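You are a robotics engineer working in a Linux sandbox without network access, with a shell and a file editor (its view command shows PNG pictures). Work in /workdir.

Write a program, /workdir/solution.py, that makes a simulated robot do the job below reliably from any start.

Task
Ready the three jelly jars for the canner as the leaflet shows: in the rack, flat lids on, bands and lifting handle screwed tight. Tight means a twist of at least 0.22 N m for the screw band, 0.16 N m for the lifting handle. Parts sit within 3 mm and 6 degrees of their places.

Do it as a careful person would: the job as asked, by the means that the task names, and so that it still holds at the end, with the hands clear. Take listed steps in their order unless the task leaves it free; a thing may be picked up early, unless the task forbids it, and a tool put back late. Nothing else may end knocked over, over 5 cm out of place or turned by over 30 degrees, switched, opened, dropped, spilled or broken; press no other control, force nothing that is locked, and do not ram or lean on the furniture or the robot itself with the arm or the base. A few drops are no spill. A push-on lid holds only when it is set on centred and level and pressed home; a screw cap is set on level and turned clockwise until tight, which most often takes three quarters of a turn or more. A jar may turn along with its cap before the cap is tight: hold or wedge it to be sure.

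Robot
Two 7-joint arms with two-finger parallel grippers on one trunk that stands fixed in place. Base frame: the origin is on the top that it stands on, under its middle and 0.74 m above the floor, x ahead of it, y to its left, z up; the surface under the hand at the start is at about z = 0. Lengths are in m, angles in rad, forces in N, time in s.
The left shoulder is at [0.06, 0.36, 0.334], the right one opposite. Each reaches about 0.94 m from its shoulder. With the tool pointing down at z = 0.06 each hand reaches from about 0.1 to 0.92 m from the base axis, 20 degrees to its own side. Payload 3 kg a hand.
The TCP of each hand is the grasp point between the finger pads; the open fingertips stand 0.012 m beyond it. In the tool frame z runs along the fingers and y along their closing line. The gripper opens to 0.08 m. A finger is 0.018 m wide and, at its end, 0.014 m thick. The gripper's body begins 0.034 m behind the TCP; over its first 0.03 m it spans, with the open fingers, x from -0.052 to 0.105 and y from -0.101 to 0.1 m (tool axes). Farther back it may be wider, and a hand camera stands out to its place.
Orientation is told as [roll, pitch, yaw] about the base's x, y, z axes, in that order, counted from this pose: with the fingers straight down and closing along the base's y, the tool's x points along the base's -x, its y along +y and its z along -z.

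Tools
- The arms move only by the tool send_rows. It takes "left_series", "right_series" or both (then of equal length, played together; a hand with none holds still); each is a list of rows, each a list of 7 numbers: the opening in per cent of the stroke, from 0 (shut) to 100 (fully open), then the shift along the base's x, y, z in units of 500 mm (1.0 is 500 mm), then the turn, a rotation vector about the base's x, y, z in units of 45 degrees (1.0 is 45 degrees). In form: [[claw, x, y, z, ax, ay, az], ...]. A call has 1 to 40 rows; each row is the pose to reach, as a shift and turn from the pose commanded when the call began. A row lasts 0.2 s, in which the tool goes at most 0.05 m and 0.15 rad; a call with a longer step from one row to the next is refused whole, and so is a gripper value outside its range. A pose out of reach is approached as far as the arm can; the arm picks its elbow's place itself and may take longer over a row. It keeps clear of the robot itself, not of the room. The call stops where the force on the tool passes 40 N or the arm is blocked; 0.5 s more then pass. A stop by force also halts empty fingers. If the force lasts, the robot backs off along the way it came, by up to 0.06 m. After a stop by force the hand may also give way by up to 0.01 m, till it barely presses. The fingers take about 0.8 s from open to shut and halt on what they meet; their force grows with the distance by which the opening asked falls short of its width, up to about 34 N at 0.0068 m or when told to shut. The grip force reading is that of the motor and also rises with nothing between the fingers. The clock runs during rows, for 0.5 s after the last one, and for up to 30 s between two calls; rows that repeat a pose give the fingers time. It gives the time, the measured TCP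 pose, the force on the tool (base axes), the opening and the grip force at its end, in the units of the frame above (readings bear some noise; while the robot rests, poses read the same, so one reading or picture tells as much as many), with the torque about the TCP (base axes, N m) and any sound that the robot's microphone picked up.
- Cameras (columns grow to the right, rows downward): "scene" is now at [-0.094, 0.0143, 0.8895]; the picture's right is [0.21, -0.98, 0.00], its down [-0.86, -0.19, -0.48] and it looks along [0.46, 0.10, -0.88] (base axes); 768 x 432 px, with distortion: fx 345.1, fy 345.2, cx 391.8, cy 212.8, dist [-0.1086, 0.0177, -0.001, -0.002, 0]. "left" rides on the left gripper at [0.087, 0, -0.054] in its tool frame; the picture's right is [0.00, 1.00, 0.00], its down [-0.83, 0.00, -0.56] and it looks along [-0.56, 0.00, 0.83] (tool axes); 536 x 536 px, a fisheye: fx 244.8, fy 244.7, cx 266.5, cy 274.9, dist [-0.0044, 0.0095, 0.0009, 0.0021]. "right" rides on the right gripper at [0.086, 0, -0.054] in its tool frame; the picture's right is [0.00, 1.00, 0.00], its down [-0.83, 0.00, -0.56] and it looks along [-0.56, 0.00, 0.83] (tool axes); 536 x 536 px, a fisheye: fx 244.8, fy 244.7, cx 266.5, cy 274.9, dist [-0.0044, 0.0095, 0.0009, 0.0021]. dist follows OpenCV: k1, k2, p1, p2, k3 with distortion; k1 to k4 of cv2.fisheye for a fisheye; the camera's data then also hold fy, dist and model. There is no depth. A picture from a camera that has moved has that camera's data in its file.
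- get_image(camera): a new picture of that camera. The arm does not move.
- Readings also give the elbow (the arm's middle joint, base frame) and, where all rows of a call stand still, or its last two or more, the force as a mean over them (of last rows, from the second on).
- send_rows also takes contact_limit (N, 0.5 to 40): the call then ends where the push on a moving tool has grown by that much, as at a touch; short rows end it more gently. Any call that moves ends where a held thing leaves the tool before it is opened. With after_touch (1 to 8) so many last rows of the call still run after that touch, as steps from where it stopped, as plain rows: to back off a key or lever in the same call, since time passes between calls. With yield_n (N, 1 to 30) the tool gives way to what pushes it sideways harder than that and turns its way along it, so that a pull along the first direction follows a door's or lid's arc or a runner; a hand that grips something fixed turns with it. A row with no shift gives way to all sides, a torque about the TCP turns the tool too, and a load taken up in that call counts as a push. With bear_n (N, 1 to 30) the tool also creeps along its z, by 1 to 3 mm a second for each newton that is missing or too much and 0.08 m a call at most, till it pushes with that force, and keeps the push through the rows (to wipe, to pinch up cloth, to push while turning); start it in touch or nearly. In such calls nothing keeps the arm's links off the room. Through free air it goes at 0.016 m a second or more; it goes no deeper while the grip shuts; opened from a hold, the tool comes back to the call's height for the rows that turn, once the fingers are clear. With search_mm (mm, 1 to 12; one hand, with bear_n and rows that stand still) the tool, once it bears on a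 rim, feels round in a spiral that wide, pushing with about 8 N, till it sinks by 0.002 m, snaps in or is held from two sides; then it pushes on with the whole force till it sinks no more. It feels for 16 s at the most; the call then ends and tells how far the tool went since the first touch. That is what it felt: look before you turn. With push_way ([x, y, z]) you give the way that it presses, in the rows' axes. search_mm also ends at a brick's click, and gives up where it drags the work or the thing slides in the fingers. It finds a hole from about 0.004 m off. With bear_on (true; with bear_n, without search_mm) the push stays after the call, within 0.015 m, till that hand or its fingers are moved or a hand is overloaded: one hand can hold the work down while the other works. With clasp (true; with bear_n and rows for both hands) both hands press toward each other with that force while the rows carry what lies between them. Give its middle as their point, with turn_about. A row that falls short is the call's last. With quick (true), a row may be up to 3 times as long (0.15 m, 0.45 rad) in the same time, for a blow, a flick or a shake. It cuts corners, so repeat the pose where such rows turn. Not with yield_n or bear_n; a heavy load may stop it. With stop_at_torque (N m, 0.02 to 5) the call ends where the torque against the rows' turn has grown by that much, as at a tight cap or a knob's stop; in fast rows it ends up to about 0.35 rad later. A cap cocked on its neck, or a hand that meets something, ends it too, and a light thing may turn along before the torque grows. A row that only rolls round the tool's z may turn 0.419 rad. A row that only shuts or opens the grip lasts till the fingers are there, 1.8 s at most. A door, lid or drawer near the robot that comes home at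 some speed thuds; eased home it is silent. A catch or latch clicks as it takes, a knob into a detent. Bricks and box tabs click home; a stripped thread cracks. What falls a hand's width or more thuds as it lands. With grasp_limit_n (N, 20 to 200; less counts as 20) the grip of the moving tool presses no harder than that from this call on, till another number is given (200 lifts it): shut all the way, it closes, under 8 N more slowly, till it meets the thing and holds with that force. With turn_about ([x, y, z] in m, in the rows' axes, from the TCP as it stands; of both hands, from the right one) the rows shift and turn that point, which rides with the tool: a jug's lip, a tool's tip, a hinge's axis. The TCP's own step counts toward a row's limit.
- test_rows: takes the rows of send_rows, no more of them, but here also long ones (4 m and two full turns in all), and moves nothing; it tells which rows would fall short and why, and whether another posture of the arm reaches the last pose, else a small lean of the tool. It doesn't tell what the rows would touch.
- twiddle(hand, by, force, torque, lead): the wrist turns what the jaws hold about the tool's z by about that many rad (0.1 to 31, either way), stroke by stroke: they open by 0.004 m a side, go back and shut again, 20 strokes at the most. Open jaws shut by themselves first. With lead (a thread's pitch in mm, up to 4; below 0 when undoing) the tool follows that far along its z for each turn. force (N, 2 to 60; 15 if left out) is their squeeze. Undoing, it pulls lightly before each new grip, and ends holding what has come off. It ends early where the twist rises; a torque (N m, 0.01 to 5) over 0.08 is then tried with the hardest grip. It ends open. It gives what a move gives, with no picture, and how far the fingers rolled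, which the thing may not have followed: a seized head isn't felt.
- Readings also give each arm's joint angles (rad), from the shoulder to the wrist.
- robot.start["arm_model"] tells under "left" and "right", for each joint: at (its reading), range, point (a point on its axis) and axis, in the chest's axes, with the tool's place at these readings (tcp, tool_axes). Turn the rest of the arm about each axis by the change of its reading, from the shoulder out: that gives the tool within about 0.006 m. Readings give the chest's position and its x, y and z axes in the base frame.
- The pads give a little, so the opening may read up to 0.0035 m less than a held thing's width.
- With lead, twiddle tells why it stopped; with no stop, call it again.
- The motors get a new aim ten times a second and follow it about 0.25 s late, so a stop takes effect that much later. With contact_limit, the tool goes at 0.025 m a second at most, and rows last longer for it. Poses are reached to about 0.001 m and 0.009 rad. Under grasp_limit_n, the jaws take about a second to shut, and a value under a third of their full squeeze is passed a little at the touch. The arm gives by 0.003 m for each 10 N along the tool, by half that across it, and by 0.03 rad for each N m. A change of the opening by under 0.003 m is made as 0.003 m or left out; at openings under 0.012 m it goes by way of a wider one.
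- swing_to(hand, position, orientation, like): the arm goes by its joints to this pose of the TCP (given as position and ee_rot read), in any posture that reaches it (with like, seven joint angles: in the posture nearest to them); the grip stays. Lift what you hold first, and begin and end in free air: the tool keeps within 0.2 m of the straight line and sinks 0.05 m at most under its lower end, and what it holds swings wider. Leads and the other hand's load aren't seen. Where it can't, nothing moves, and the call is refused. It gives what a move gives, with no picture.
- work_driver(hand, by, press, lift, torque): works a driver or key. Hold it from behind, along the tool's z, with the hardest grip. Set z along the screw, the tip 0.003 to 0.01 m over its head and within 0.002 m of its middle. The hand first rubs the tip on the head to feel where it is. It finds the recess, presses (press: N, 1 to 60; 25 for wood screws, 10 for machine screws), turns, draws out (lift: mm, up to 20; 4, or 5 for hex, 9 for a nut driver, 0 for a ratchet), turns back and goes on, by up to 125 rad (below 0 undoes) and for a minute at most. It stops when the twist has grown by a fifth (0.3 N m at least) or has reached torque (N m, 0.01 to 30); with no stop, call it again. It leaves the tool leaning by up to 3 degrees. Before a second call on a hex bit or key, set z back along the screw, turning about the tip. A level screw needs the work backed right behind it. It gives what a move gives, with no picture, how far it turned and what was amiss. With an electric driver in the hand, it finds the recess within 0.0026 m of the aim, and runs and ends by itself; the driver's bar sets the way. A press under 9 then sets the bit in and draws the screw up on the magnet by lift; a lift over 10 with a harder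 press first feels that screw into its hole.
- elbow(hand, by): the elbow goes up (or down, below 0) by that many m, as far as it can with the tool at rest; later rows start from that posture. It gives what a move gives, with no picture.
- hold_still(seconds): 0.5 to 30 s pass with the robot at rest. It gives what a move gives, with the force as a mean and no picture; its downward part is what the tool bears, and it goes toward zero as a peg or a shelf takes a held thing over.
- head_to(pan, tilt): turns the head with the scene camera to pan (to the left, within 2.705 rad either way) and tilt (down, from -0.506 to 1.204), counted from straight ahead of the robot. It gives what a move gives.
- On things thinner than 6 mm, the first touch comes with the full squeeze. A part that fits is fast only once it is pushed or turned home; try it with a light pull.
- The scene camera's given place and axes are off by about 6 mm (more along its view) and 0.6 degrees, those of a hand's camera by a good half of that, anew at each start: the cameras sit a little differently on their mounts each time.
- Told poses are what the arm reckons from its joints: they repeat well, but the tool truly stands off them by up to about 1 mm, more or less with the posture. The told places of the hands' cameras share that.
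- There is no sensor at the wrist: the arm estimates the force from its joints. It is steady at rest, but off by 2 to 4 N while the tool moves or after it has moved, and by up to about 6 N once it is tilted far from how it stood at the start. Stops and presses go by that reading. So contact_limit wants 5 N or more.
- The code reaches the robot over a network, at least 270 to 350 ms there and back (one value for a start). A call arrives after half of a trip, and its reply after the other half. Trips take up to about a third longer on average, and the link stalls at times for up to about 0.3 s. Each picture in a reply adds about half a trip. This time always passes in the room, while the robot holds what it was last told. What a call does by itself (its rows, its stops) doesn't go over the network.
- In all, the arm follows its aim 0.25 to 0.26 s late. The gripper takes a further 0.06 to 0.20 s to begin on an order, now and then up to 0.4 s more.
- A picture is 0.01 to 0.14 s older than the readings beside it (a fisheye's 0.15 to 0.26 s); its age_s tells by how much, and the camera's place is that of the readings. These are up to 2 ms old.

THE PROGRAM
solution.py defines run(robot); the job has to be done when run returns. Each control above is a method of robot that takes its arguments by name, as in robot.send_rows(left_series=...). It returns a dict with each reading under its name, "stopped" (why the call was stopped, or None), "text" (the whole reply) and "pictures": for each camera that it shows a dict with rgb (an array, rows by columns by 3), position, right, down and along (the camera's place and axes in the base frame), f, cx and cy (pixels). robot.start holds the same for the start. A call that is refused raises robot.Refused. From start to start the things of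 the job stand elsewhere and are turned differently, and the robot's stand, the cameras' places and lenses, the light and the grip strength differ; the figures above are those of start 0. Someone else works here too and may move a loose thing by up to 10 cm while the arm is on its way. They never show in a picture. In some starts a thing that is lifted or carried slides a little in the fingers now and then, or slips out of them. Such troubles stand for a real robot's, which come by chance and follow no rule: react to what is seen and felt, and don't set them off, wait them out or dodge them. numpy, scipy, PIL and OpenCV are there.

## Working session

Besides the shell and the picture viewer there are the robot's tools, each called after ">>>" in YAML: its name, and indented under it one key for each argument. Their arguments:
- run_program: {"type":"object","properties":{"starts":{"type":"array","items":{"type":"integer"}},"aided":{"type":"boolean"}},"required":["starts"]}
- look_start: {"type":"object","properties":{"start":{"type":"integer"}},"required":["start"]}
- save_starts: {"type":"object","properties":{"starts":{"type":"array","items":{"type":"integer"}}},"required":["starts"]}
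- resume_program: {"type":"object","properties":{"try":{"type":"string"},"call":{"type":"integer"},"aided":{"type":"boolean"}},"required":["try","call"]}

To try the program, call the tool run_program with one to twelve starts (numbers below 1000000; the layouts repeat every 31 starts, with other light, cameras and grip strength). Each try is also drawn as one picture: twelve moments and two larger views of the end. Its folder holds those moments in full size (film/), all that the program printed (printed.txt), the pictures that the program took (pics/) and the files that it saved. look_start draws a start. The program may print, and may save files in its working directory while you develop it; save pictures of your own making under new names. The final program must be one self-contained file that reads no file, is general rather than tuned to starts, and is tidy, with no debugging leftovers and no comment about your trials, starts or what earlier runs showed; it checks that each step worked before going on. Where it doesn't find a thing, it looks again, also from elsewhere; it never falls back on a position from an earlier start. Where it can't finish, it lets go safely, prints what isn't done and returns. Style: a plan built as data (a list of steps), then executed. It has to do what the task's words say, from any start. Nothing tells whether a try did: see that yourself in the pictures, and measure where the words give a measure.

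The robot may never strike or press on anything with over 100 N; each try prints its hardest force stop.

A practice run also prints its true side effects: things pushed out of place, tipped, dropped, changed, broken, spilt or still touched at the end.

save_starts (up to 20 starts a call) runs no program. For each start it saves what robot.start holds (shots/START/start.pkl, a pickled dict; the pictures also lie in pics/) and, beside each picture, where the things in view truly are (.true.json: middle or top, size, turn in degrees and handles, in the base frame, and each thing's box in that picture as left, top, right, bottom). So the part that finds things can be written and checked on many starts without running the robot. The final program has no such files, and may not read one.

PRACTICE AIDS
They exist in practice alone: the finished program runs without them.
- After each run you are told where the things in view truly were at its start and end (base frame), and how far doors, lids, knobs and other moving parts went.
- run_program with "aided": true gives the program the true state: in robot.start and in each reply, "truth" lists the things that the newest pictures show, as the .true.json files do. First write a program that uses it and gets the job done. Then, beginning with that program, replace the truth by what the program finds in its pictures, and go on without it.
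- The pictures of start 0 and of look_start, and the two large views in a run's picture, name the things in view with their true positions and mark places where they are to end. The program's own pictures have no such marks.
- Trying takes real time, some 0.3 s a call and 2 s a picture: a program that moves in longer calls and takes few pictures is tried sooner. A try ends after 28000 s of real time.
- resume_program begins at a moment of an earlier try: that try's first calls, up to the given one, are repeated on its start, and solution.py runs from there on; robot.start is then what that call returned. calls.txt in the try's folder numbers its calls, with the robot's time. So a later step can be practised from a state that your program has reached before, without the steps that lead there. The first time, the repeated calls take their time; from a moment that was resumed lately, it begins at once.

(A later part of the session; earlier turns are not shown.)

```bash
cd /workdir; f=runs/036_start124/log.txt; sed -n '610,665p' $f | cut -c1-190; echo; sed -n '838,884p' $f | cut -c1-190
```

```text
     placed? band off [ 0.9474 -0.076 ] moved [ 0.9474 -0.076 ] score 0.59 tipped 0.58 tilt 0.6
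       ERR band [ 1.8 -0.2  0. ] tilt 0.0 true 0 [0.405, 0.09, 0.068] 9.0
  #213 l 425.9 [0.4065, 0.0902, 0.1012] [0.0, 0.0, 1.358] F [0.3, 0.1, 0.6] Tz -0.18 w 0.0689 0.0 q [1.17, 0.18, -0.47, 2.6, 0.21, 0.39, 1.87] 
  #214 l 428.1 [0.4068, 0.0897, 0.0759] [0.0, 0.0, 1.358] F [0.7, 1.2, 0.0] Tz -0.22 w 0.0689 0.2 q [1.12, 0.26, -0.4, 2.58, 0.31, 0.34, 1.79] 
  #215 l 429.7 [0.4066, 0.0896, 0.0759] [-0.001, 0.0, 1.358] F [0.0, 1.3, 0.1] Tz -0.22 w 0.0549 45.0 q [1.12, 0.26, -0.4, 2.58, 0.31, 0.33, 1.79] 
  #216 l 431.6 [0.4066, 0.0893, 0.0758] [-0.001, 0.0, 1.358] F [-3.5, 3.9, 11.9] Tz -0.18 w 0.0549 44.7 q [1.12, 0.26, -0.4, 2.58, 0.32, 0.33, 1.79] 
  #217 l 438.4 [0.4062, 0.0888, 0.0714] [-0.002, 0.003, 2.442] F [-2.9, 2.2, 11.3] Tz -0.14 w 0.0549 44.5 q [-0.03, 0.32, 0.6, 2.56, -0.54, 0.36, -2.79] 
     turned 5.20 [('band', [0.406, 0.089, 0.064], 71.0, 0), ('jar', [0.405, 0.089, 0.034], -155.0, 0), ('rack', [0.352, 0.09, 0.013], -90.0, 0)]
  #218 l 440.2 [0.406, 0.09, 0.0715] [0.0, 0.005, 2.44] F [-0.8, 0.7, 0.7] Tz -0.19 w 0.0549 45.1 q [-0.04, 0.32, 0.6, 2.57, -0.54, 0.35, -2.79] 
  #219 l 441.6 [0.4062, 0.0895, 0.0714] [0.0, 0.003, 2.44] F [0.5, 0.1, -1.2] Tz -0.17 w 0.07 0.1 q [-0.04, 0.32, 0.6, 2.57, -0.54, 0.35, -2.79] 
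  #220 l 445.3 [0.4066, 0.0894, 0.0714] [0.004, -0.002, 1.369] F [-0.3, 1.9, 1.2] Tz -0.05 w 0.07 0.0 q [1.03, 0.27, -0.32, 2.58, 0.26, 0.32, 1.84] 
  #221 l 446.5 [0.4063, 0.0897, 0.0718] [-0.005, 0.002, 1.36] F [1.2, 0.2, 0.8] Tz 0.02 w 0.07 0.0 q [1.02, 0.26, -0.31, 2.59, 0.26, 0.31, 1.83] 
  #222 l 448.4 [0.4063, 0.0898, 0.0718] [-0.005, 0.002, 1.36] F [1.3, 0.2, 0.9] Tz 0.0 w 0.0546 44.5 q [1.02, 0.26, -0.31, 2.59, 0.26, 0.31, 1.83] 
  #223 l 450.3 [0.4064, 0.0897, 0.0717] [-0.005, 0.003, 1.36] F [-1.2, 0.1, 11.3] Tz 0.02 w 0.0546 44.9 q [1.02, 0.26, -0.31, 2.59, 0.27, 0.31, 1.83] 
  #224 l 452.9 [0.4065, 0.0895, 0.0695] [0.0, 0.0, -1.14] F [-3.7, -2.3, 9.3] Tz -0.04 w 0.0546 44.6 q [0.46, 0.26, 0.17, 2.58, -0.14, 0.3, -0.37] 
     turned 7.70 [('band', [0.406, 0.09, 0.062], -72.0, 0), ('jar', [0.406, 0.09, 0.034], -157.0, 0), ('rack', [0.353, 0.09, 0.013], -90.0, 0)]
  #225 l 454.7 [0.4069, 0.089, 0.0678] [0.005, -0.003, -1.138] F [-3.6, 1.6, 23.2] Tz 0.06 w 0.0542 43.6 q [0.47, 0.26, 0.16, 2.58, -0.16, 0.29, -0.36] 
  #226 l 456.5 [0.4069, 0.0888, 0.0675] [0.0, -0.004, -1.138] F [-5.7, 2.0, 28.6] Tz 0.06 w 0.0542 43.0 q [0.47, 0.27, 0.17, 2.58, -0.15, 0.3, -0.37] 
  #227 l 457.7 [0.4068, 0.0885, 0.0678] [0.0, -0.004, -1.115] F [-5.2, 3.3, 25.4] Tz -0.09 w 0.0542 43.0 q [0.47, 0.27, 0.17, 2.58, -0.14, 0.3, -0.35] 
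  #228 l 460.1 [0.4065, 0.0885, 0.0677] [0.0, 0.0, -1.356] F [-0.4, -0.1, 0.5] Tz -0.11 w 0.0542 43.1 q [0.42, 0.27, 0.21, 2.58, -0.19, 0.3, -0.55] ['stops so far: 1, the hardest at 40 N', '
     turned 7.92 [('band', [0.406, 0.089, 0.062], -87.0, 0), ('jar', [0.406, 0.089, 0.034], -157.0, 0), ('rack', [0.353, 0.09, 0.013], -90.0, 0)]
  #229 l 462.0 [0.4066, 0.088, 0.0677] [0.0, 0.0, -1.354] F [-0.2, 0.5, 4.4] Tz -0.15 w 0.0542 43.8 q [0.41, 0.27, 0.22, 2.58, -0.19, 0.3, -0.55] ['stops so far: 2, the hardest at 40 N', 'st
  #230 l 463.8 [0.4069, 0.0878, 0.0676] [0.0, 0.0, -1.354] F [-6.9, 5.1, 23.3] Tz -0.18 w 0.0542 43.4 q [0.41, 0.27, 0.22, 2.58, -0.19, 0.3, -0.55] ['stops so far: 2, the hardest at 40 N']
  #231 l 465.3 [0.407, 0.0876, 0.0677] [0.002, -0.002, -1.354] F [-0.5, 1.0, 0.8] Tz -0.04 w 0.0542 42.9 q [0.41, 0.27, 0.22, 2.58, -0.19, 0.3, -0.55] ['stops so far: 3, the hardest at 40 N'
  #232 l 467.2 [0.4071, 0.0875, 0.0677] [0.0, 0.0, -1.354] F [0.4, 1.7, -1.2] Tz -0.08 w 0.0542 43.7 q [0.41, 0.27, 0.22, 2.58, -0.2, 0.3, -0.55] ['stops so far: 4, the hardest at 40 N', 'st
  #233 l 468.9 [0.4074, 0.0874, 0.0674] [0.0, 0.0, -1.354] F [-0.5, -0.3, 2.8] Tz -0.01 w 0.0542 43.6 q [0.41, 0.27, 0.22, 2.58, -0.2, 0.3, -0.55] ['stops so far: 5, the hardest at 40 N', 's
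  #234 l 470.7 [0.4075, 0.0872, 0.0672] [0.002, 0.0, -1.354] F [-5.1, 4.5, 22.0] Tz -0.04 w 0.0542 43.2 q [0.41, 0.27, 0.22, 2.58, -0.2, 0.3, -0.54] ['stops so far: 5, the hardest at 40 N']
  #235 l 471.7 [0.4076, 0.0872, 0.0673] [0.002, -0.002, -1.356] F [-0.7, -0.1, 1.0] Tz -0.12 w 0.0542 43.0 q [0.41, 0.27, 0.22, 2.58, -0.2, 0.3, -0.54] ['stops so far: 6, the hardest at 40 N
  #236 l 473.8 [0.4074, 0.0877, 0.0673] [0.003, -0.002, -1.653] F [-0.3, -0.6, 0.2] Tz -0.11 w 0.0542 43.5 q [0.34, 0.28, 0.27, 2.58, -0.25, 0.3, -0.8] ['stops so far: 6, the hardest at 40 N
     turned 8.22 [('band', [0.407, 0.088, 0.062], -105.0, 0), ('jar', [0.407, 0.088, 0.034], -174.0, 0), ('rack', [0.354, 0.089, 0.013], -90.0, 0)]
  #237 l 475.6 [0.4075, 0.0874, 0.0671] [0.002, -0.002, -1.653] F [-8.8, 5.8, 30.6] Tz -0.1 w 0.0542 43.0 q [0.34, 0.28, 0.27, 2.57, -0.25, 0.3, -0.8] ['stops so far: 6, the hardest at 40 N'
  #238 l 476.6 [0.4075, 0.0869, 0.0671] [0.004, 0.004, -1.625] F [-11.5, 3.4, 25.7] Tz -0.17 w 0.0542 43.0 q [0.36, 0.28, 0.26, 2.57, -0.25, 0.31, -0.77] ['stops so far: 6, the hardest at 40
  #239 l 479.2 [0.4071, 0.0869, 0.0673] [0.003, 0.002, -1.895] F [-1.2, 0.5, 0.7] Tz 0.07 w 0.0542 43.6 q [0.29, 0.28, 0.32, 2.57, -0.3, 0.31, -1.01] ['stops so far: 6, the hardest at 40 N',
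     turned 8.46 [('band', [0.407, 0.088, 0.062], -119.0, 0), ('jar', [0.407, 0.088, 0.034], 171.0, 0), ('rack', [0.354, 0.089, 0.013], -90.0, 0)]
  #240 l 481.1 [0.4075, 0.0869, 0.0671] [0.003, 0.004, -1.895] F [-9.0, 6.8, 26.2] Tz 0.03 w 0.0542 43.5 q [0.29, 0.28, 0.32, 2.57, -0.3, 0.31, -1.01] ['stops so far: 6, the hardest at 40 N'
  #241 l 482.9 [0.4077, 0.0866, 0.0673] [0.003, 0.004, -1.895] F [-10.6, 7.6, 31.9] Tz 0.05 w 0.0542 43.0 q [0.29, 0.28, 0.32, 2.57, -0.3, 0.31, -1.01] ['stops so far: 6, the hardest at 40 N
  #242 l 483.9 [0.4078, 0.0865, 0.0673] [0.002, 0.004, -1.871] F [-9.1, 6.2, 32.4] Tz -0.04 w 0.0542 43.3 q [0.3, 0.28, 0.31, 2.57, -0.3, 0.31, -0.99] ['stops so far: 6, the hardest at 40 N'
  #243 l 486.3 [0.4079, 0.0868, 0.0671] [0.003, 0.003, -2.159] F [-7.5, 8.1, 31.5] Tz 0.0 w 0.0542 43.3 q [0.23, 0.29, 0.37, 2.57, -0.36, 0.32, -1.23] ['stops so far: 6, the hardest at 40 N'
     turned 8.72 [('band', [0.408, 0.088, 0.061], -134.0, 0), ('jar', [0.408, 0.088, 0.034], 164.0, 0), ('rack', [0.355, 0.089, 0.013], -91.0, 0)]
  #244 l 487.4 [0.4077, 0.0863, 0.0671] [0.003, 0.004, -2.14] F [-6.6, 5.6, 31.0] Tz -0.3 w 0.0542 44.0 q [0.24, 0.29, 0.37, 2.57, -0.35, 0.32, -1.22] ['stops so far: 6, the hardest at 40 N'
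  #245 l 488.6 [0.4081, 0.0868, 0.0674] [0.003, 0.004, -2.168] F [0.9, -0.6, 0.4] Tz -0.07 w 0.0542 43.5 q [0.22, 0.29, 0.38, 2.57, -0.36, 0.32, -1.24] ['stops so far: 6, the hardest at 40 N
     turned 8.73 [('band', [0.408, 0.088, 0.062], -134.0, 0), ('jar', [0.408, 0.088, 0.034], 164.0, 0), ('rack', [0.355, 0.089, 0.013], -91.0, 0)]
  #246 l 490.4 [0.4082, 0.0867, 0.0671] [0.003, 0.004, -2.168] F [-7.4, 5.8, 30.3] Tz -0.04 w 0.0542 43.8 q [0.22, 0.3, 0.38, 2.57, -0.36, 0.32, -1.24] ['stops so far: 6, the hardest at 40 N
  #247 l 491.4 [0.4079, 0.0862, 0.0671] [0.002, 0.004, -2.14] F [-8.5, 5.2, 27.8] Tz -0.13 w 0.0542 43.3 q [0.23, 0.29, 0.37, 2.57, -0.35, 0.32, -1.22] ['stops so far: 6, the hardest at 40 N
  #248 l 492.9 [0.4084, 0.0869, 0.0674] [0.004, 0.005, -2.224] F [-0.7, -0.7, 0.1] Tz -0.05 w 0.0542 43.7 q [0.21, 0.3, 0.39, 2.57, -0.37, 0.32, -1.28] ['stops so far: 6, the hardest at 40 N
     turned 8.79 [('band', [0.408, 0.088, 0.062], -137.0, 0), ('jar', [0.408, 0.088, 0.034], 160.0, 0), ('rack', [0.355, 0.089, 0.013], -91.0, 0)]
  #249 l 494.7 [0.4086, 0.0868, 0.0671] [0.002, 0.005, -2.225] F [-7.4, 5.8, 29.0] Tz -0.06 w 0.0542 44.1 q [0.21, 0.3, 0.39, 2.56, -0.37, 0.32, -1.29] ['stops so far: 6, the hardest at 40 N
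  #250 l 495.7 [0.4084, 0.0864, 0.0671] [0.002, 0.005, -2.199] F [-8.7, 6.9, 30.4] Tz -0.27 w 0.0542 43.5 q [0.22, 0.3, 0.38, 2.56, -0.37, 0.32, -1.26] ['stops so far: 6, the hardest at 40 N
  #251 l 498.6 [0.4087, 0.0866, 0.0671] [0.003, 0.01, -2.637] F [-7.7, 5.8, 32.2] Tz 0.13 w 0.0542 43.4 q [0.12, 0.31, 0.46, 2.56, -0.46, 0.33, -1.63] ['stops so far: 6, the hardest at 40 N'
     turned 9.20 [('band', [0.409, 0.087, 0.061], -161.0, 0), ('jar', [0.409, 0.087, 0.034], 137.0, 0), ('rack', [0.355, 0.089, 0.013], -91.0, 0)]
  #252 l 500.4 [0.4086, 0.0866, 0.0674] [0.004, 0.011, -2.646] F [0.9, 0.0, 2.3] Tz -0.13 w 0.0542 43.8 q [0.12, 0.31, 0.47, 2.56, -0.46, 0.33, -1.64] ['stops so far: 6, the hardest at 40 N'
  #253 l 501.8 [0.4087, 0.0865, 0.0676] [0.002, 0.005, -2.646] F [0.0, 1.1, 1.7] Tz -0.14 w 0.0703 0.1 q [0.11, 0.31, 0.47, 2.56, -0.45, 0.33, -1.65] ['stops so far: 6, the hardest at 40 N']
  #254 l 503.4 [0.4086, 0.0871, 0.1374] [0.002, 0.005, -2.646] F [0.7, -0.1, -0.1] Tz -0.01 w 0.0703 0.1 q [-0.03, 0.08, 0.68, 2.59, -0.11, 0.49, -1.9] ['stops so far: 6, the hardest at 40 N
  #255 picture left
     placed? band off [0.4747 0.2441] moved [0.4747 0.2441] score 0.58 tipped 0.63 tilt 1.7
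       ERR band [ 1.1 -0.2  0. ] tilt 0.0 true 0 [0.408, 0.087, 0.062] -161.0

  #340 l 672.9 [0.3297, 0.0452, 0.0724] [-0.002, -0.002, 1.099] F [-0.6, 2.5, 0.3] Tz -0.17 w 0.0703 0.1 q [1.25, 0.22, -0.33, 2.66, 0.25, 0.28, 1.78] ['stops so far: 6, the hardest at 40 N'
  #341 l 674.1 [0.3296, 0.0452, 0.0724] [-0.002, -0.002, 1.096] F [-0.8, 2.4, -0.5] Tz -0.14 w 0.0703 0.1 q [1.25, 0.22, -0.33, 2.66, 0.25, 0.28, 1.78] ['stops so far: 6, the hardest at 40 N
  #342 l 675.7 [0.3296, 0.0444, 0.0713] [0.0, -0.002, 1.096] F [0.7, -0.4, -0.4] Tz -0.02 w 0.0546 44.8 q [1.25, 0.22, -0.33, 2.66, 0.25, 0.28, 1.78] ['stops so far: 6, the hardest at 40 N']
  #343 l 677.6 [0.3297, 0.0442, 0.0711] [-0.002, 0.0, 1.094] F [-0.8, 1.1, 10.9] Tz -0.05 w 0.0546 44.8 q [1.24, 0.22, -0.32, 2.66, 0.26, 0.28, 1.77] ['stops so far: 6, the hardest at 40 N']
  #344 l 680.1 [0.3303, 0.0455, 0.0689] [0.003, -0.003, -1.403] F [-2.5, 7.4, 12.7] Tz 0.0 w 0.0542 44.4 q [0.67, 0.22, 0.16, 2.67, -0.14, 0.26, -0.44] ['stops so far: 6, the hardest at 40 N
     turned 7.70 [('band', [0.33, 0.045, 0.062], 87.0, 0), ('jar', [0.33, 0.045, 0.034], 153.0, 0), ('rack', [0.357, 0.09, 0.013], -92.0, 0)]
  #345 l 682.0 [0.3302, 0.045, 0.0687] [0.004, -0.009, -1.403] F [-4.2, 8.2, 25.1] Tz 0.02 w 0.0542 44.0 q [0.67, 0.22, 0.16, 2.67, -0.14, 0.25, -0.44] ['stops so far: 6, the hardest at 40 N
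  #346 l 683.9 [0.33, 0.0449, 0.068] [0.002, -0.002, -1.405] F [1.9, -1.0, -0.1] Tz -0.01 w 0.0542 43.5 q [0.67, 0.22, 0.16, 2.66, -0.14, 0.26, -0.44] ['stops so far: 7, the hardest at 40 N'
  #347 l 685.8 [0.3299, 0.0447, 0.0678] [0.007, 0.0, -1.405] F [-6.0, 6.4, 28.0] Tz -0.06 w 0.0542 43.8 q [0.68, 0.22, 0.16, 2.66, -0.16, 0.26, -0.43] ['stops so far: 7, the hardest at 40 N'
  #348 l 687.0 [0.3296, 0.0451, 0.0682] [0.004, -0.003, -1.387] F [-1.7, 0.3, -0.2] Tz -0.06 w 0.0542 43.7 q [0.67, 0.22, 0.16, 2.67, -0.14, 0.26, -0.42] ['stops so far: 8, the hardest at 40
  #349 l 689.0 [0.3301, 0.0452, 0.0678] [0.003, -0.007, -1.684] F [-0.2, 0.4, 0.4] Tz -0.08 w 0.0542 43.6 q [0.6, 0.22, 0.22, 2.66, -0.18, 0.26, -0.69] ['stops so far: 8, the hardest at 40 N
     turned 7.97 [('band', [0.329, 0.045, 0.062], 71.0, 0), ('jar', [0.329, 0.045, 0.034], 137.0, 0), ('rack', [0.357, 0.09, 0.013], -92.0, 0)]
  #350 l 690.9 [0.3303, 0.0449, 0.0677] [0.003, -0.003, -1.685] F [-5.8, 8.0, 29.8] Tz -0.08 w 0.0542 44.5 q [0.6, 0.22, 0.22, 2.66, -0.19, 0.26, -0.69] ['stops so far: 8, the hardest at 40 
  #351 l 691.9 [0.3305, 0.0449, 0.0678] [0.002, -0.005, -1.661] F [-5.1, 8.5, 30.1] Tz -0.16 w 0.0542 43.8 q [0.61, 0.22, 0.22, 2.66, -0.18, 0.26, -0.67] ['stops so far: 8, the hardest at 40
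  #352 l 694.3 [0.331, 0.0444, 0.0674] [0.004, -0.003, -1.951] F [-3.5, 8.7, 27.9] Tz -0.06 w 0.0542 43.8 q [0.53, 0.23, 0.28, 2.66, -0.24, 0.26, -0.92] ['stops so far: 8, the hardest at 40 
     turned 8.24 [('band', [0.33, 0.044, 0.062], 56.0, 0), ('jar', [0.33, 0.044, 0.034], 136.0, 0), ('rack', [0.357, 0.09, 0.013], -92.0, 0)]
  #353 l 695.4 [0.3309, 0.0443, 0.0674] [0.004, -0.004, -1.927] F [-4.2, 8.3, 28.2] Tz -0.13 w 0.0542 44.1 q [0.54, 0.23, 0.27, 2.66, -0.24, 0.26, -0.9] ['stops so far: 8, the hardest at 40 
  #354 l 697.1 [0.3313, 0.0444, 0.0675] [0.003, -0.006, -2.047] F [0.1, 0.5, 1.6] Tz -0.02 w 0.0542 43.8 q [0.5, 0.23, 0.3, 2.66, -0.25, 0.26, -1.0] ['stops so far: 8, the hardest at 40 N', 
     turned 8.34 [('band', [0.33, 0.044, 0.062], 50.0, 0), ('jar', [0.33, 0.044, 0.034], 137.0, 0), ('rack', [0.357, 0.09, 0.013], -92.0, 0)]
  #355 l 699.0 [0.3314, 0.0442, 0.0673] [0.001, -0.004, -2.047] F [-5.5, 6.6, 26.7] Tz -0.05 w 0.0542 43.6 q [0.5, 0.24, 0.3, 2.66, -0.26, 0.26, -1.0] ['stops so far: 8, the hardest at 40 N'
  #356 l 700.8 [0.3315, 0.0442, 0.0674] [0.001, -0.004, -2.047] F [-7.2, 7.9, 32.0] Tz 0.0 w 0.0542 44.0 q [0.5, 0.24, 0.3, 2.66, -0.26, 0.26, -1.0] ['stops so far: 8, the hardest at 40 N']
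  #357 l 701.9 [0.3316, 0.0441, 0.0674] [0.002, -0.003, -2.027] F [-5.5, 8.1, 32.7] Tz -0.03 w 0.0542 43.7 q [0.5, 0.24, 0.3, 2.66, -0.25, 0.26, -0.98] ['stops so far: 8, the hardest at 40 N
  #358 l 704.6 [0.3317, 0.0439, 0.0673] [0.003, -0.005, -2.313] F [-6.2, 5.7, 27.9] Tz 0.24 w 0.0542 43.5 q [0.43, 0.24, 0.36, 2.65, -0.31, 0.27, -1.23] ['stops so far: 8, the hardest at 40 
     turned 8.60 [('band', [0.331, 0.044, 0.061], 35.0, 0), ('jar', [0.331, 0.044, 0.034], 127.0, 0), ('rack', [0.357, 0.089, 0.013], -92.0, 0)]
  #359 l 705.7 [0.3315, 0.0437, 0.0673] [0.003, -0.003, -2.295] F [-3.9, 6.6, 28.4] Tz -0.12 w 0.0542 44.1 q [0.44, 0.24, 0.36, 2.65, -0.3, 0.27, -1.22] ['stops so far: 8, the hardest at 40 
  #360 l 707.2 [0.3319, 0.0438, 0.0675] [0.004, -0.004, -2.381] F [-0.8, 2.3, 2.4] Tz 0.11 w 0.0542 44.0 q [0.41, 0.24, 0.38, 2.65, -0.32, 0.27, -1.29] ['stops so far: 8, the hardest at 40 N
     turned 8.67 [('band', [0.331, 0.044, 0.062], 31.0, 0), ('jar', [0.331, 0.044, 0.034], 123.0, 0), ('rack', [0.357, 0.089, 0.013], -92.0, 0)]
  #361 l 709.0 [0.3322, 0.0435, 0.0674] [0.002, -0.004, -2.379] F [-5.8, 8.0, 27.9] Tz 0.1 w 0.0542 43.6 q [0.41, 0.25, 0.38, 2.65, -0.32, 0.28, -1.29] ['stops so far: 8, the hardest at 40 N
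  #362 l 710.0 [0.332, 0.0433, 0.0674] [0.002, -0.005, -2.355] F [-5.2, 6.1, 27.4] Tz -0.1 w 0.0542 43.5 q [0.42, 0.25, 0.38, 2.65, -0.32, 0.27, -1.26] ['stops so far: 8, the hardest at 40 N
  #363 l 712.9 [0.3326, 0.0435, 0.0674] [0.002, -0.001, -2.64] F [-2.6, 6.6, 30.7] Tz 0.08 w 0.0542 43.6 q [0.35, 0.26, 0.43, 2.64, -0.38, 0.28, -1.51] ['stops so far: 8, the hardest at 40 N
     turned 8.93 [('band', [0.331, 0.044, 0.061], 16.0, 0), ('jar', [0.331, 0.044, 0.034], 109.0, 0), ('rack', [0.358, 0.089, 0.013], -92.0, 0)]
  #364 l 713.9 [0.3323, 0.0431, 0.0674] [0.002, -0.003, -2.622] F [-6.5, 4.4, 28.6] Tz -0.19 w 0.0542 44.1 q [0.35, 0.26, 0.43, 2.64, -0.37, 0.28, -1.5] ['stops so far: 8, the hardest at 40 
  #365 l 715.1 [0.3327, 0.0435, 0.0676] [0.002, -0.004, -2.655] F [0.1, 0.0, 0.3] Tz -0.12 w 0.0542 44.5 q [0.34, 0.26, 0.44, 2.64, -0.38, 0.28, -1.52] ['stops so far: 8, the hardest at 40 N
     turned 8.95 [('band', [0.331, 0.044, 0.062], 16.0, 0), ('jar', [0.331, 0.044, 0.034], 108.0, 0), ('rack', [0.358, 0.089, 0.013], -92.0, 0)]
  #366 l 717.0 [0.3327, 0.0433, 0.0673] [0.002, -0.004, -2.656] F [-6.6, 6.9, 32.9] Tz -0.12 w 0.0542 43.4 q [0.34, 0.26, 0.44, 2.64, -0.38, 0.29, -1.52] ['stops so far: 8, the hardest at 40
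  #367 l 718.0 [0.3324, 0.0428, 0.0673] [0.002, -0.004, -2.629] F [-5.3, 8.5, 32.9] Tz -0.22 w 0.0542 44.1 q [0.35, 0.26, 0.44, 2.64, -0.38, 0.29, -1.5] ['stops so far: 8, the hardest at 40 
  #368 l 719.2 [0.3327, 0.0431, 0.0675] [0.004, -0.002, -2.649] F [-1.2, 1.3, 2.6] Tz -0.05 w 0.0542 43.8 q [0.34, 0.26, 0.44, 2.64, -0.38, 0.28, -1.52] ['stops so far: 8, the hardest at 40 
     turned 8.94 [('band', [0.331, 0.043, 0.062], 16.0, 0), ('jar', [0.331, 0.043, 0.034], 108.0, 0), ('rack', [0.358, 0.088, 0.013], -91.0, 0)]
  #369 l 721.0 [0.3328, 0.0429, 0.0673] [0.002, -0.002, -2.649] F [-6.9, 7.6, 31.4] Tz -0.04 w 0.0542 43.3 q [0.34, 0.26, 0.44, 2.64, -0.38, 0.29, -1.51] ['stops so far: 8, the hardest at 40
  #370 l 722.0 [0.3324, 0.0428, 0.0672] [0.002, -0.002, -2.629] F [-6.7, 8.5, 31.9] Tz -0.26 w 0.0542 43.4 q [0.35, 0.26, 0.44, 2.64, -0.38, 0.29, -1.49] ['stops so far: 8, the hardest at 40
  #371 l 725.0 [0.3332, 0.0426, 0.0672] [0.002, 0.0, -3.063] F [-2.7, 8.2, 30.5] Tz 0.13 w 0.0542 43.8 q [0.24, 0.27, 0.52, 2.63, -0.47, 0.3, -1.86] ['stops so far: 8, the hardest at 40 N']
     turned 9.35 [('band', [0.332, 0.043, 0.061], -8.0, 0), ('jar', [0.332, 0.043, 0.034], 85.0, 0), ('rack', [0.358, 0.088, 0.013], -91.0, 0)]
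  #372 l 726.8 [0.3327, 0.0437, 0.0678] [0.002, -0.007, -3.07] F [1.7, 0.7, -1.2] Tz 0.01 w 0.0542 43.6 q [0.23, 0.27, 0.54, 2.64, -0.45, 0.3, -1.89] ['stops so far: 8, the hardest at 40 N']
  #373 l 728.2 [0.3329, 0.0426, 0.0678] [0.002, -0.007, -3.07] F [2.0, 1.5, -2.2] Tz 0.01 w 0.0703 0.1 q [0.23, 0.27, 0.54, 2.63, -0.45, 0.3, -1.88] ['stops so far: 8, the hardest at 40 N']
  #374 l 729.8 [0.3322, 0.0429, 0.1385] [0.002, -0.005, -3.07] F [0.1, -1.2, -1.0] Tz -0.15 w 0.0703 0.1 q [0.07, -0.0, 0.79, 2.67, 0.02, 0.48, -2.22] ['stops so far: 8, the hardest at 40 N'
  #375 picture left
     placed? band off [ 0.  -1.2] moved [ 0.  -1.2] score 0.74 tipped 0.78 tilt 1.1
```

```bash
cd /workdir; f=runs/036_start124/log.txt; sed -n '935,1085p' $f | grep -v -E "^route|found|ways|picture" | cut -c1-170; f=runs/036_start128/log.txt; sed -n '132,139p;175,184p;228,238p' $f | cut -c1-260
```

```text
  #401 r 782.5 [0.3601, -0.5599, 0.3403] [0.002, -0.003, 1.573] F [-0.4, 1.3, 0.3] Tz 0.03 w 0.0703 0.1 q [-0.51, -0.59, -0.07, 2.62, -0.04, 1.12, -2.12] ['stops so far: 
     rack rim [ 2.6 -1.3] 0.7997
     rack turn 0.0 1.7
       ERR rack [ 0.8 -0.  -0. ] tilt 0.0 true 0 [0.358, 0.088, 0.013] -91.0
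     rim [ 0.3539 -0.1832] [ 0.5016 -0.1605  0.2202]
     rim [-0.1115 -0.0754] [ 0.1543 -0.0284  0.1937]
     rim [-0.0769  0.5048] [ 0.3577 -0.1985  0.2186]
     sighted (-1.0 -3.8 0.5 p-0.0 r-1.8) tip moved [-1.   0.3 -0.4] 0.68
       ERR handle sighted [-0.3  2.4 -0.5] tilt 1.6 true 0 [0.355, 0.089, 0.145] 116.0
  #402 l 785.5 [0.3605, 0.0839, 0.1413] [-0.031, -0.07, 3.142] F [-0.4, 1.7, -0.1] Tz 0.04 w 0.0329 44.8 q [0.65, -0.01, 0.08, 2.66, 0.04, 0.57, -2.44] ['stops so far: 8,
     miss [-0.0101  0.3931 -0.2497]
     miss [-0.0101  0.3931 -0.2497]
     miss [-0.0101  0.3931 -0.2497]
       ERR handle over its place [-0.2  1.6  0.2] tilt 0.1 true 2 [0.359, 0.086, 0.092] 116.0
  #403 l 789.3 [0.3616, 0.084, 0.1246] [-0.019, -0.07, 3.14] F [-1.7, 0.6, 8.6] Tz 0.03 w 0.0325 45.0 q [0.65, 0.04, 0.09, 2.66, 0.06, 0.52, -2.46] ['stops so far: 8, the
  #404 l 791.0 [0.3616, 0.084, 0.1246] [-0.019, -0.07, 3.14] F [-2.6, 1.5, 11.3] Tz 0.04 w 0.0325 44.9 q [0.65, 0.04, 0.09, 2.66, 0.06, 0.52, -2.46] ['stops so far: 8, th
     high -0.0004
  #405 l 792.9 [0.3615, 0.0842, 0.1245] [-0.017, -0.07, 3.14] F [-0.2, 0.2, 0.9] Tz -0.08 w 0.0465 0.0 q [0.65, 0.04, 0.09, 2.66, 0.06, 0.51, -2.46] ['stops so far: 8, th
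  #406 l 794.2 [0.3637, 0.084, 0.1606] [-0.026, -0.07, 3.14] F [0.5, 0.7, -0.7] Tz -0.08 w 0.0465 0.1 q [0.65, -0.06, 0.09, 2.64, 0.05, 0.63, -2.46] ['stops so far: 8, th
  #407 l 795.5 [0.3635, 0.0842, 0.1806] [-0.026, -0.07, 3.14] F [0.6, 0.5, -1.1] Tz -0.11 w 0.0465 0.0 q [0.65, -0.11, 0.09, 2.63, 0.06, 0.69, -2.46] ['stops so far: 8, t
     placed? handle off [ 1.2 -4.3] moved [ 0.1 -3.5] score 0.62 tipped 0.74 tilt 9.1
       ERR handle [ 1.1 -0.3  0. ] tilt 0.0 true 0 [0.359, 0.084, 0.076] 114.0
TROUBLE the handle does not sit in its place 
  #409 l 797.3 [0.364, 0.0833, 0.1903] [-0.026, -0.07, 3.14] F [0.7, 1.5, -0.5] Tz -0.08 w 0.0465 0.2 q [0.65, -0.14, 0.09, 2.62, 0.06, 0.72, -2.46] ['stops so far: 8, th
  #410 l 802.6 [0.326, 0.085, 0.2092] [-0.004, 0.265, 0.161] F [1.1, 0.5, 0.3] Tz 0.06 w 0.0465 0.0 q [0.52, -0.22, 0.21, 2.63, 0.32, 0.92, 0.66] ['stops so far: 8, the h
  #412 l 805.8 [0.3529, 0.1201, 0.2093] [0.002, 0.265, -1.447] F [-1.1, 0.5, -0.2] Tz -0.08 w 0.0465 0.1 q [0.5, -0.21, 0.26, 2.62, -0.15, 0.93, -0.6] ['stops so far: 8, 
  #414 l 809.8 [0.4385, 0.1057, 0.194] [0.0, -0.002, -2.941] F [0.6, 0.9, 0.7] Tz -0.23 w 0.0465 0.0 q [0.48, -0.05, 0.12, 2.53, 0.01, 0.66, -2.36] ['stops so far: 8, the
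     rack rim [ 1.5 -3.4] 0.7038
     rack turn 0.0 2.0
       ERR rack [ 1.3  0.5 -0. ] tilt 0.0 true 0 [0.359, 0.084, 0.013] -92.0
     cup 0 0.0 0.4365
     stack 0 band [-4.3 -1. ] 0.749
       ERR band [ 1.4 -1.   0. ] tilt 0.0 true 0 [0.411, 0.084, 0.062] -161.0
     cup 1 0.0 0.9672
     stack 1 band [-4.4 -0.8] 0.753
       ERR band [1.4 0.  0. ] tilt 0.0 true 0 [0.334, 0.13, 0.062] 84.0
     cup 2 0.0 0.6099
     stack 2 band [-3.9  2.3] 0.6903
       ERR band [ 0.9 -0.9  0. ] tilt 0.0 true 0 [0.332, 0.041, 0.062] -8.0
     placed? handle off [-1.8 -0.5] moved [0.  1.4] score 0.56 tipped 0.58 tilt 0.8
       ERR handle [-0.5 -0.   0. ] tilt 0.0 true 0 [0.359, 0.084, 0.076] 114.0
       ERR handle [-0.5 -0.   0. ] tilt 0.0 true 0 [0.359, 0.084, 0.076] 114.0
STEP lifting handle tight
     screwing left 26 1.5 0.0793 [ 0.81  0.01 -0.06  2.71  0.    0.42  1.77] [ 0.76  0.01 -0.02  2.71  0.    0.42 -3.22]
     screwing left 13 11.9 0.0089 [-0.83  0.36  1.46  2.66 -0.72  0.55  0.43] [-0.89  0.82  1.49  2.6  -1.18  0.91 -1.68]
     screwing left 14 11.8 0.0074 [-0.83  0.33  1.46  2.67 -0.68  0.54  0.87] [-0.89  0.83  1.49  2.6  -1.19  0.92 -1.41]
     screwing left 13 12.7 0.0074 [-0.83  0.36  1.46  2.66 -0.72  0.55 -0.24] [-0.89  0.83  1.49  2.6  -1.19  0.92 -2.34]
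     screwing right 28 0.7 0.08 [ 0.54  0.33  0.43  2.27 -0.24  0.58 -3.35] [ 1.4   0.32 -0.41  2.27  0.23  0.58  1.71]
     screwing right 28 1.0 0.08 [ 0.54  0.33  0.43  2.27 -0.24  0.58 -3.28] [ 1.4   0.32 -0.41  2.27  0.23  0.58  1.78]
     screwing right 29 0.6 0.08 [ 0.13  0.44  0.83  2.25 -0.55  0.65 -3.41] [ 1.06  0.3  -0.08  2.28  0.04  0.57  1.78]
     screwing right 29 0.9 0.08 [-0.12  0.64  1.09  2.22 -0.85  0.79 -3.35] [ 0.8   0.3   0.18  2.28 -0.1   0.57  1.75]
  #416 l 815.0 [0.4384, 0.1057, 0.194] [-0.002, -0.002, -2.939] F [0.6, 0.9, 0.6] Tz -0.23 w 0.0465 0.1 q [0.48, -0.05, 0.12, 2.53, 0.01, 0.66, -2.35] ['stops so far: 8, 
  #417 l 821.6 [0.3586, 0.0842, 0.1963] [0.0, -0.003, 1.028] F [0.2, 0.2, 0.9] Tz -0.18 w 0.0465 0.1 q [0.77, -0.19, -0.03, 2.68, -0.01, 0.65, 1.78] ['stops so far: 8, th
     placed? handle off [-0.9 -1.9] moved [ 0.9 -1.3] score 0.51 tipped 0.64 tilt 8.1
       ERR handle [ 0.4 -1.3  0. ] tilt 0.0 true 0 [0.359, 0.084, 0.076] 114.0
TROUBLE the handle does not sit in its place 
  #419 l 823.5 [0.3584, 0.0842, 0.2056] [0.0, -0.004, 1.026] F [0.2, 1.5, -0.6] Tz -0.16 w 0.0465 0.0 q [0.77, -0.21, -0.02, 2.68, -0.01, 0.68, 1.78] ['stops so far: 8, t
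  #420 l 825.5 [0.334, 0.0639, 0.2089] [0.0, 0.262, 0.691] F [0.4, 0.7, -1.6] Tz 0.03 w 0.0465 0.1 q [0.65, -0.21, 0.1, 2.65, 0.4, 0.78, 1.14] ['stops so far: 8, the hard
  #422 l 828.8 [0.3398, 0.1082, 0.2093] [-0.002, 0.262, -0.908] F [0.2, 0.3, 0.1] Tz -0.04 w 0.0465 0.1 q [0.64, -0.18, 0.11, 2.58, -0.02, 1.0, -0.15] ['stops so far: 8, 
  #424 l 832.7 [0.4213, 0.1401, 0.194] [0.0, 0.001, -2.405] F [-1.5, 1.3, -2.3] Tz 0.04 w 0.0465 0.0 q [0.4, -0.14, 0.15, 2.64, 0.03, 0.64, -1.88] ['stops so far: 8, the 
     rack rim [-0.2005 -0.565 ] 0.8586
     rack turn 0.0 2.2
       ERR rack [ 1.1 -0.1 -0. ] tilt 0.0 true 0 [0.359, 0.084, 0.013] -92.0
     cup 0 0.0 0.8434
     stack 0 band [0.0909 0.4477] 0.7873
       ERR band [ 1.3 -1.2  0. ] tilt 0.0 true 0 [0.411, 0.084, 0.062] -161.0
     cup 1 0.0 0.6657
     stack 1 band [0.0291 0.4128] 0.6774
       ERR band [ 1.3 -0.1  0. ] tilt 0.0 true 0 [0.334, 0.13, 0.062] 84.0
     cup 2 0.0 0.6629
     stack 2 band [-0.0348  0.707 ] 0.7542
       ERR band [ 0.7 -0.8  0. ] tilt 0.0 true 0 [0.332, 0.041, 0.062] -8.0
     placed? handle off [-0.0637 -0.8925] moved [ 1.7 -0.4] score 0.59 tipped 0.63 tilt 1.0
       ERR handle [ 1.  -0.9  0. ] tilt 0.0 true 0 [0.359, 0.084, 0.076] 114.0
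STEP lifting handle tight
     screwing left 26 1.3 0.08 [ 0.77  0.01 -0.03  2.7   0.    0.42  1.77] [ 0.71  0.01  0.04  2.7  -0.    0.42 -3.22]
     screwing left 14 11.3 0.0062 [-0.82  0.34  1.44  2.66 -0.69  0.54  0.41] [-0.89  0.84  1.49  2.6  -1.2   0.93 -1.87]
     screwing left 14 12.0 0.0075 [-0.82  0.34  1.44  2.66 -0.69  0.54  0.88] [-0.89  0.83  1.49  2.6  -1.19  0.92 -1.41]
     screwing left 13 12.5 0.0078 [-0.82  0.36  1.45  2.66 -0.72  0.56 -0.24] [-0.89  0.83  1.49  2.6  -1.19  0.92 -2.35]
     screwing right 28 1.0 0.08 [ 0.52  0.33  0.44  2.27 -0.25  0.58 -3.35] [ 1.39  0.32 -0.4   2.27  0.23  0.58  1.71]
     screwing right 28 1.4 0.0454 [ 0.87  0.3   0.1   2.28 -0.06  0.57 -3.36] [ 1.76  0.42 -0.77  2.26  0.49  0.64  1.66]
     screwing right 29 0.8 0.08 [-0.13  0.65  1.1   2.22 -0.85  0.79 -3.35] [ 0.79  0.3   0.18  2.28 -0.1   0.57  1.75]
     screwing right 28 1.3 0.08 [ 0.52  0.33  0.44  2.27 -0.25  0.58 -3.28] [ 1.39  0.32 -0.4   2.27  0.23  0.58  1.78]
  #426 l 843.3 [0.3601, 0.0826, 0.1956] [0.002, 0.0, 1.028] F [0.3, 0.9, -1.3] Tz -0.09 w 0.0465 0.0 q [0.71, -0.18, 0.04, 2.68, 0.01, 0.65, 1.76] ['stops so far: 8, the 
     placed? handle off [-0.4417 -0.6675] moved [-0.378  0.225] score 0.55 tipped 0.67 tilt 7.6
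       ERR handle [ 0.7 -0.7  0. ] tilt 0.0 true 0 [0.359, 0.084, 0.076] 114.0
  #428 l 845.3 [0.3598, 0.0835, 0.1511] [0.002, 0.0, 1.026] F [1.3, 1.5, -1.4] Tz -0.1 w 0.0465 0.1 q [0.7, -0.06, 0.05, 2.7, 0.01, 0.51, 1.77] ['stops so far: 8, the har
  #429 l 847.6 [0.3601, 0.0835, 0.1264] [0.002, 0.0, 1.026] F [0.8, 2.0, -0.1] Tz -0.11 w 0.0465 0.1 q [0.7, 0.01, 0.05, 2.7, -0.0, 0.43, 1.77] ['stops so far: 8, the har
  #430 l 849.7 [0.3597, 0.0835, 0.1264] [-0.003, -0.005, 1.031] F [-0.1, 0.3, 0.6] Tz -0.08 w 0.0333 45.0 q [0.7, 0.01, 0.05, 2.71, -0.01, 0.42, 1.79] ['stops so far: 8, 
  #431 l 851.6 [0.3599, 0.0834, 0.1264] [-0.003, -0.005, 1.031] F [-2.9, 3.2, 10.8] Tz -0.11 w 0.0333 45.3 q [0.7, 0.01, 0.05, 2.7, -0.01, 0.42, 1.79] ['stops so far: 8, 
  #432 l 855.9 [0.3603, 0.0831, 0.1255] [-0.002, 0.0, 2.316] F [-1.0, 3.7, 9.0] Tz -0.06 w 0.0333 44.8 q [0.52, 0.02, 0.22, 2.7, -0.01, 0.42, -3.21] ['stops so far: 8, th
     turned 5.00 [('handle', [0.359, 0.084, 0.075], -172.0, 0), ('rack', [0.359, 0.084, 0.013], -92.0, 0)]
  #433 l 857.7 [0.3603, 0.0831, 0.1255] [-0.002, 0.002, 2.318] F [0.9, 2.6, 3.6] Tz -0.06 w 0.0333 45.0 q [0.52, 0.02, 0.22, 2.7, -0.01, 0.42, -3.21] ['stops so far: 8, t
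  #434 l 859.5 [0.3601, 0.0832, 0.1255] [-0.002, 0.002, 2.318] F [2.4, 1.4, -1.2] Tz -0.05 w 0.0333 45.3 q [0.52, 0.01, 0.22, 2.7, -0.01, 0.42, -3.21] ['stops so far: 8, 
  #435 l 861.1 [0.3598, 0.0832, 0.1254] [-0.002, 0.002, 2.318] F [-0.1, 0.7, 0.0] Tz 0.02 w 0.0483 0.0 q [0.52, 0.01, 0.22, 2.7, -0.01, 0.42, -3.21] ['stops so far: 8, th
  #436 l 864.5 [0.3598, 0.0838, 0.1256] [-0.009, 0.0, 1.037] F [2.8, -0.6, 0.4] Tz -0.13 w 0.0483 0.0 q [0.54, 0.01, 0.2, 2.71, -0.01, 0.41, 1.79] ['stops so far: 8, the 
  #437 l 865.7 [0.3598, 0.0829, 0.1248] [0.004, 0.0, 1.028] F [-1.0, -0.6, 0.1] Tz -0.1 w 0.0483 0.1 q [0.54, 0.02, 0.2, 2.7, -0.01, 0.43, 1.78] ['stops so far: 8, the ha
route right [ 0.44 -0.56  0.34] [-0.34 -0.37 -0.13  2.43 -0.05  1.07 -2.01] 1 free top 0.34
  #38 r 91.4 [0.4398, -0.5607, 0.34] [-0.002, -0.002, 1.572] F [0.2, 0.0, -0.1] Tz -0.09 w 0.08 0.0 q [-0.34, -0.37, -0.14, 2.44, -0.05, 1.07, -2.02] 
  #39 l 92.9 [0.4403, 0.5602, 0.3398] [0.002, 0.005, -1.573] F [-1.2, -1.3, -0.5] Tz 0.03 w 0.074 0.1 q [-0.32, -0.37, -0.15, 2.44, -0.06, 1.07, -2.0] 
route left [0.2554 0.4954 0.1   ] [-0.46  0.03 -0.12  2.76 -0.04  1.05 -0.03] 1 free top 0.34
  #40 l 96.6 [0.255, 0.4951, 0.1003] [0.003, 0.697, 0.526] F [1.9, 2.1, 1.5] Tz -0.18 w 0.074 0.0 q [-0.5, 0.03, -0.08, 2.76, -0.04, 1.05, -0.02] 
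  #41 picture left
     near jar [-1.   1.5] [0.5016 0.3716 0.    ] [0.204  0.3915] 0.32
TROUBLE the jar is not where it was seen 
route left [0.2557 0.4952 0.1   ] [-0.45  0.03 -0.13  2.75 -0.04  1.05 -0.03] 1 free top 0.17
  #49 l 144.2 [0.2556, 0.495, 0.1001] [-0.004, 0.7, 0.525] F [-0.3, 1.3, 2.0] Tz -0.05 w 0.074 0.0 q [-0.46, 0.03, -0.12, 2.75, -0.03, 1.05, -0.03] 
  #50 picture left
     near jar [ 1.8 -1. ] [-0.036   0.1105  0.    ] [-1.3  1. ] 0.41
       ERR jar [-1.7  0.9  0. ] tilt 0.0 true 0 [0.217, 0.473, 0.031] -115.0
  #51 l 146.2 [0.2459, 0.4912, 0.0853] [0.007, 0.696, 0.52] F [-0.5, 1.9, 0.6] Tz 0.05 w 0.074 0.0 q [-0.46, 0.06, -0.12, 2.78, -0.05, 0.99, -0.02] 
  #52 l 149.5 [0.2153, 0.4742, 0.0427] [-0.004, 0.7, 0.522] F [-0.2, 1.3, 1.6] Tz -0.09 w 0.074 0.1 q [-0.47, 0.18, -0.12, 2.86, -0.03, 0.8, -0.04] 
  #53 l 151.1 [0.2152, 0.4743, 0.0427] [-0.004, 0.7, 0.522] F [-0.4, 1.5, 1.8] Tz -0.08 w 0.0526 34.4 q [-0.47, 0.18, -0.12, 2.86, -0.03, 0.8, -0.04] 
  #54 l 153.0 [0.2149, 0.4749, 0.1273] [-0.004, 0.696, 0.522] F [-0.5, -0.4, 0.6] Tz -0.2 w 0.0215 0.2 q [-0.47, -0.18, -0.14, 2.9, -0.08, 1.12, -0.02] ['stopped in row 5 (left hand): the held thing left the tool; the commanded pose is now the measured one']
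TROUBLE the jar is no longer between the fingers 
route left [0.3187 0.5631 0.1   ] [-0.54  0.12 -0.31  2.63  0.61  0.97  0.32] 1 free top 0.17
  #64 l 184.1 [0.3191, 0.563, 0.1002] [0.002, 0.642, 1.688] F [1.3, -1.5, 1.0] Tz -0.19 w 0.074 0.1 q [-0.48, 0.12, -0.37, 2.64, 0.62, 0.97, 0.32] 
  #65 l 185.4 [0.3178, 0.5631, 0.0854] [0.0, 0.651, 1.686] F [-0.6, 0.9, 0.6] Tz -0.09 w 0.074 0.2 q [-0.48, 0.18, -0.36, 2.62, 0.66, 0.96, 0.28] 
  #66 picture left
     near jar [-0.7265 -0.2025] [-0.4371 -0.0997  0.1677] [-0.4214 -0.101 ] 0.79
       ERR jar [-0.9  0.2  1.6] tilt 84.7 true 88 [0.325, 0.509, 0.027] 14.0
  #67 l 187.3 [0.3187, 0.5534, 0.0736] [0.0, 0.641, 1.704] F [-0.2, 0.5, 1.0] Tz -0.11 w 0.074 0.2 q [-0.47, 0.19, -0.35, 2.64, 0.71, 0.91, 0.26] 
  #68 l 190.6 [0.3226, 0.5216, 0.0296] [0.0, 0.643, 1.704] F [0.1, 1.6, 1.5] Tz 0.01 w 0.074 0.1 q [-0.5, 0.31, -0.21, 2.66, 0.88, 0.8, 0.16] 
  #69 l 192.9 [0.3225, 0.5216, 0.0296] [-0.007, 0.641, 1.698] F [0.1, 1.3, 1.7] Tz -0.04 w 0.0525 35.1 q [-0.51, 0.31, -0.21, 2.66, 0.89, 0.8, 0.15] 
  #70 l 194.5 [0.322, 0.521, 0.1157] [-0.009, 0.639, 1.7] F [0.4, 1.6, -1.2] Tz -0.22 w 0.0243 0.1 q [-0.49, -0.01, -0.28, 2.75, 0.65, 0.92, 0.4] ['stopped in row 5 (left hand): the held thing left the tool; the commanded pose is now the measured one']
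TROUBLE the jar is no longer between the fingers 
```

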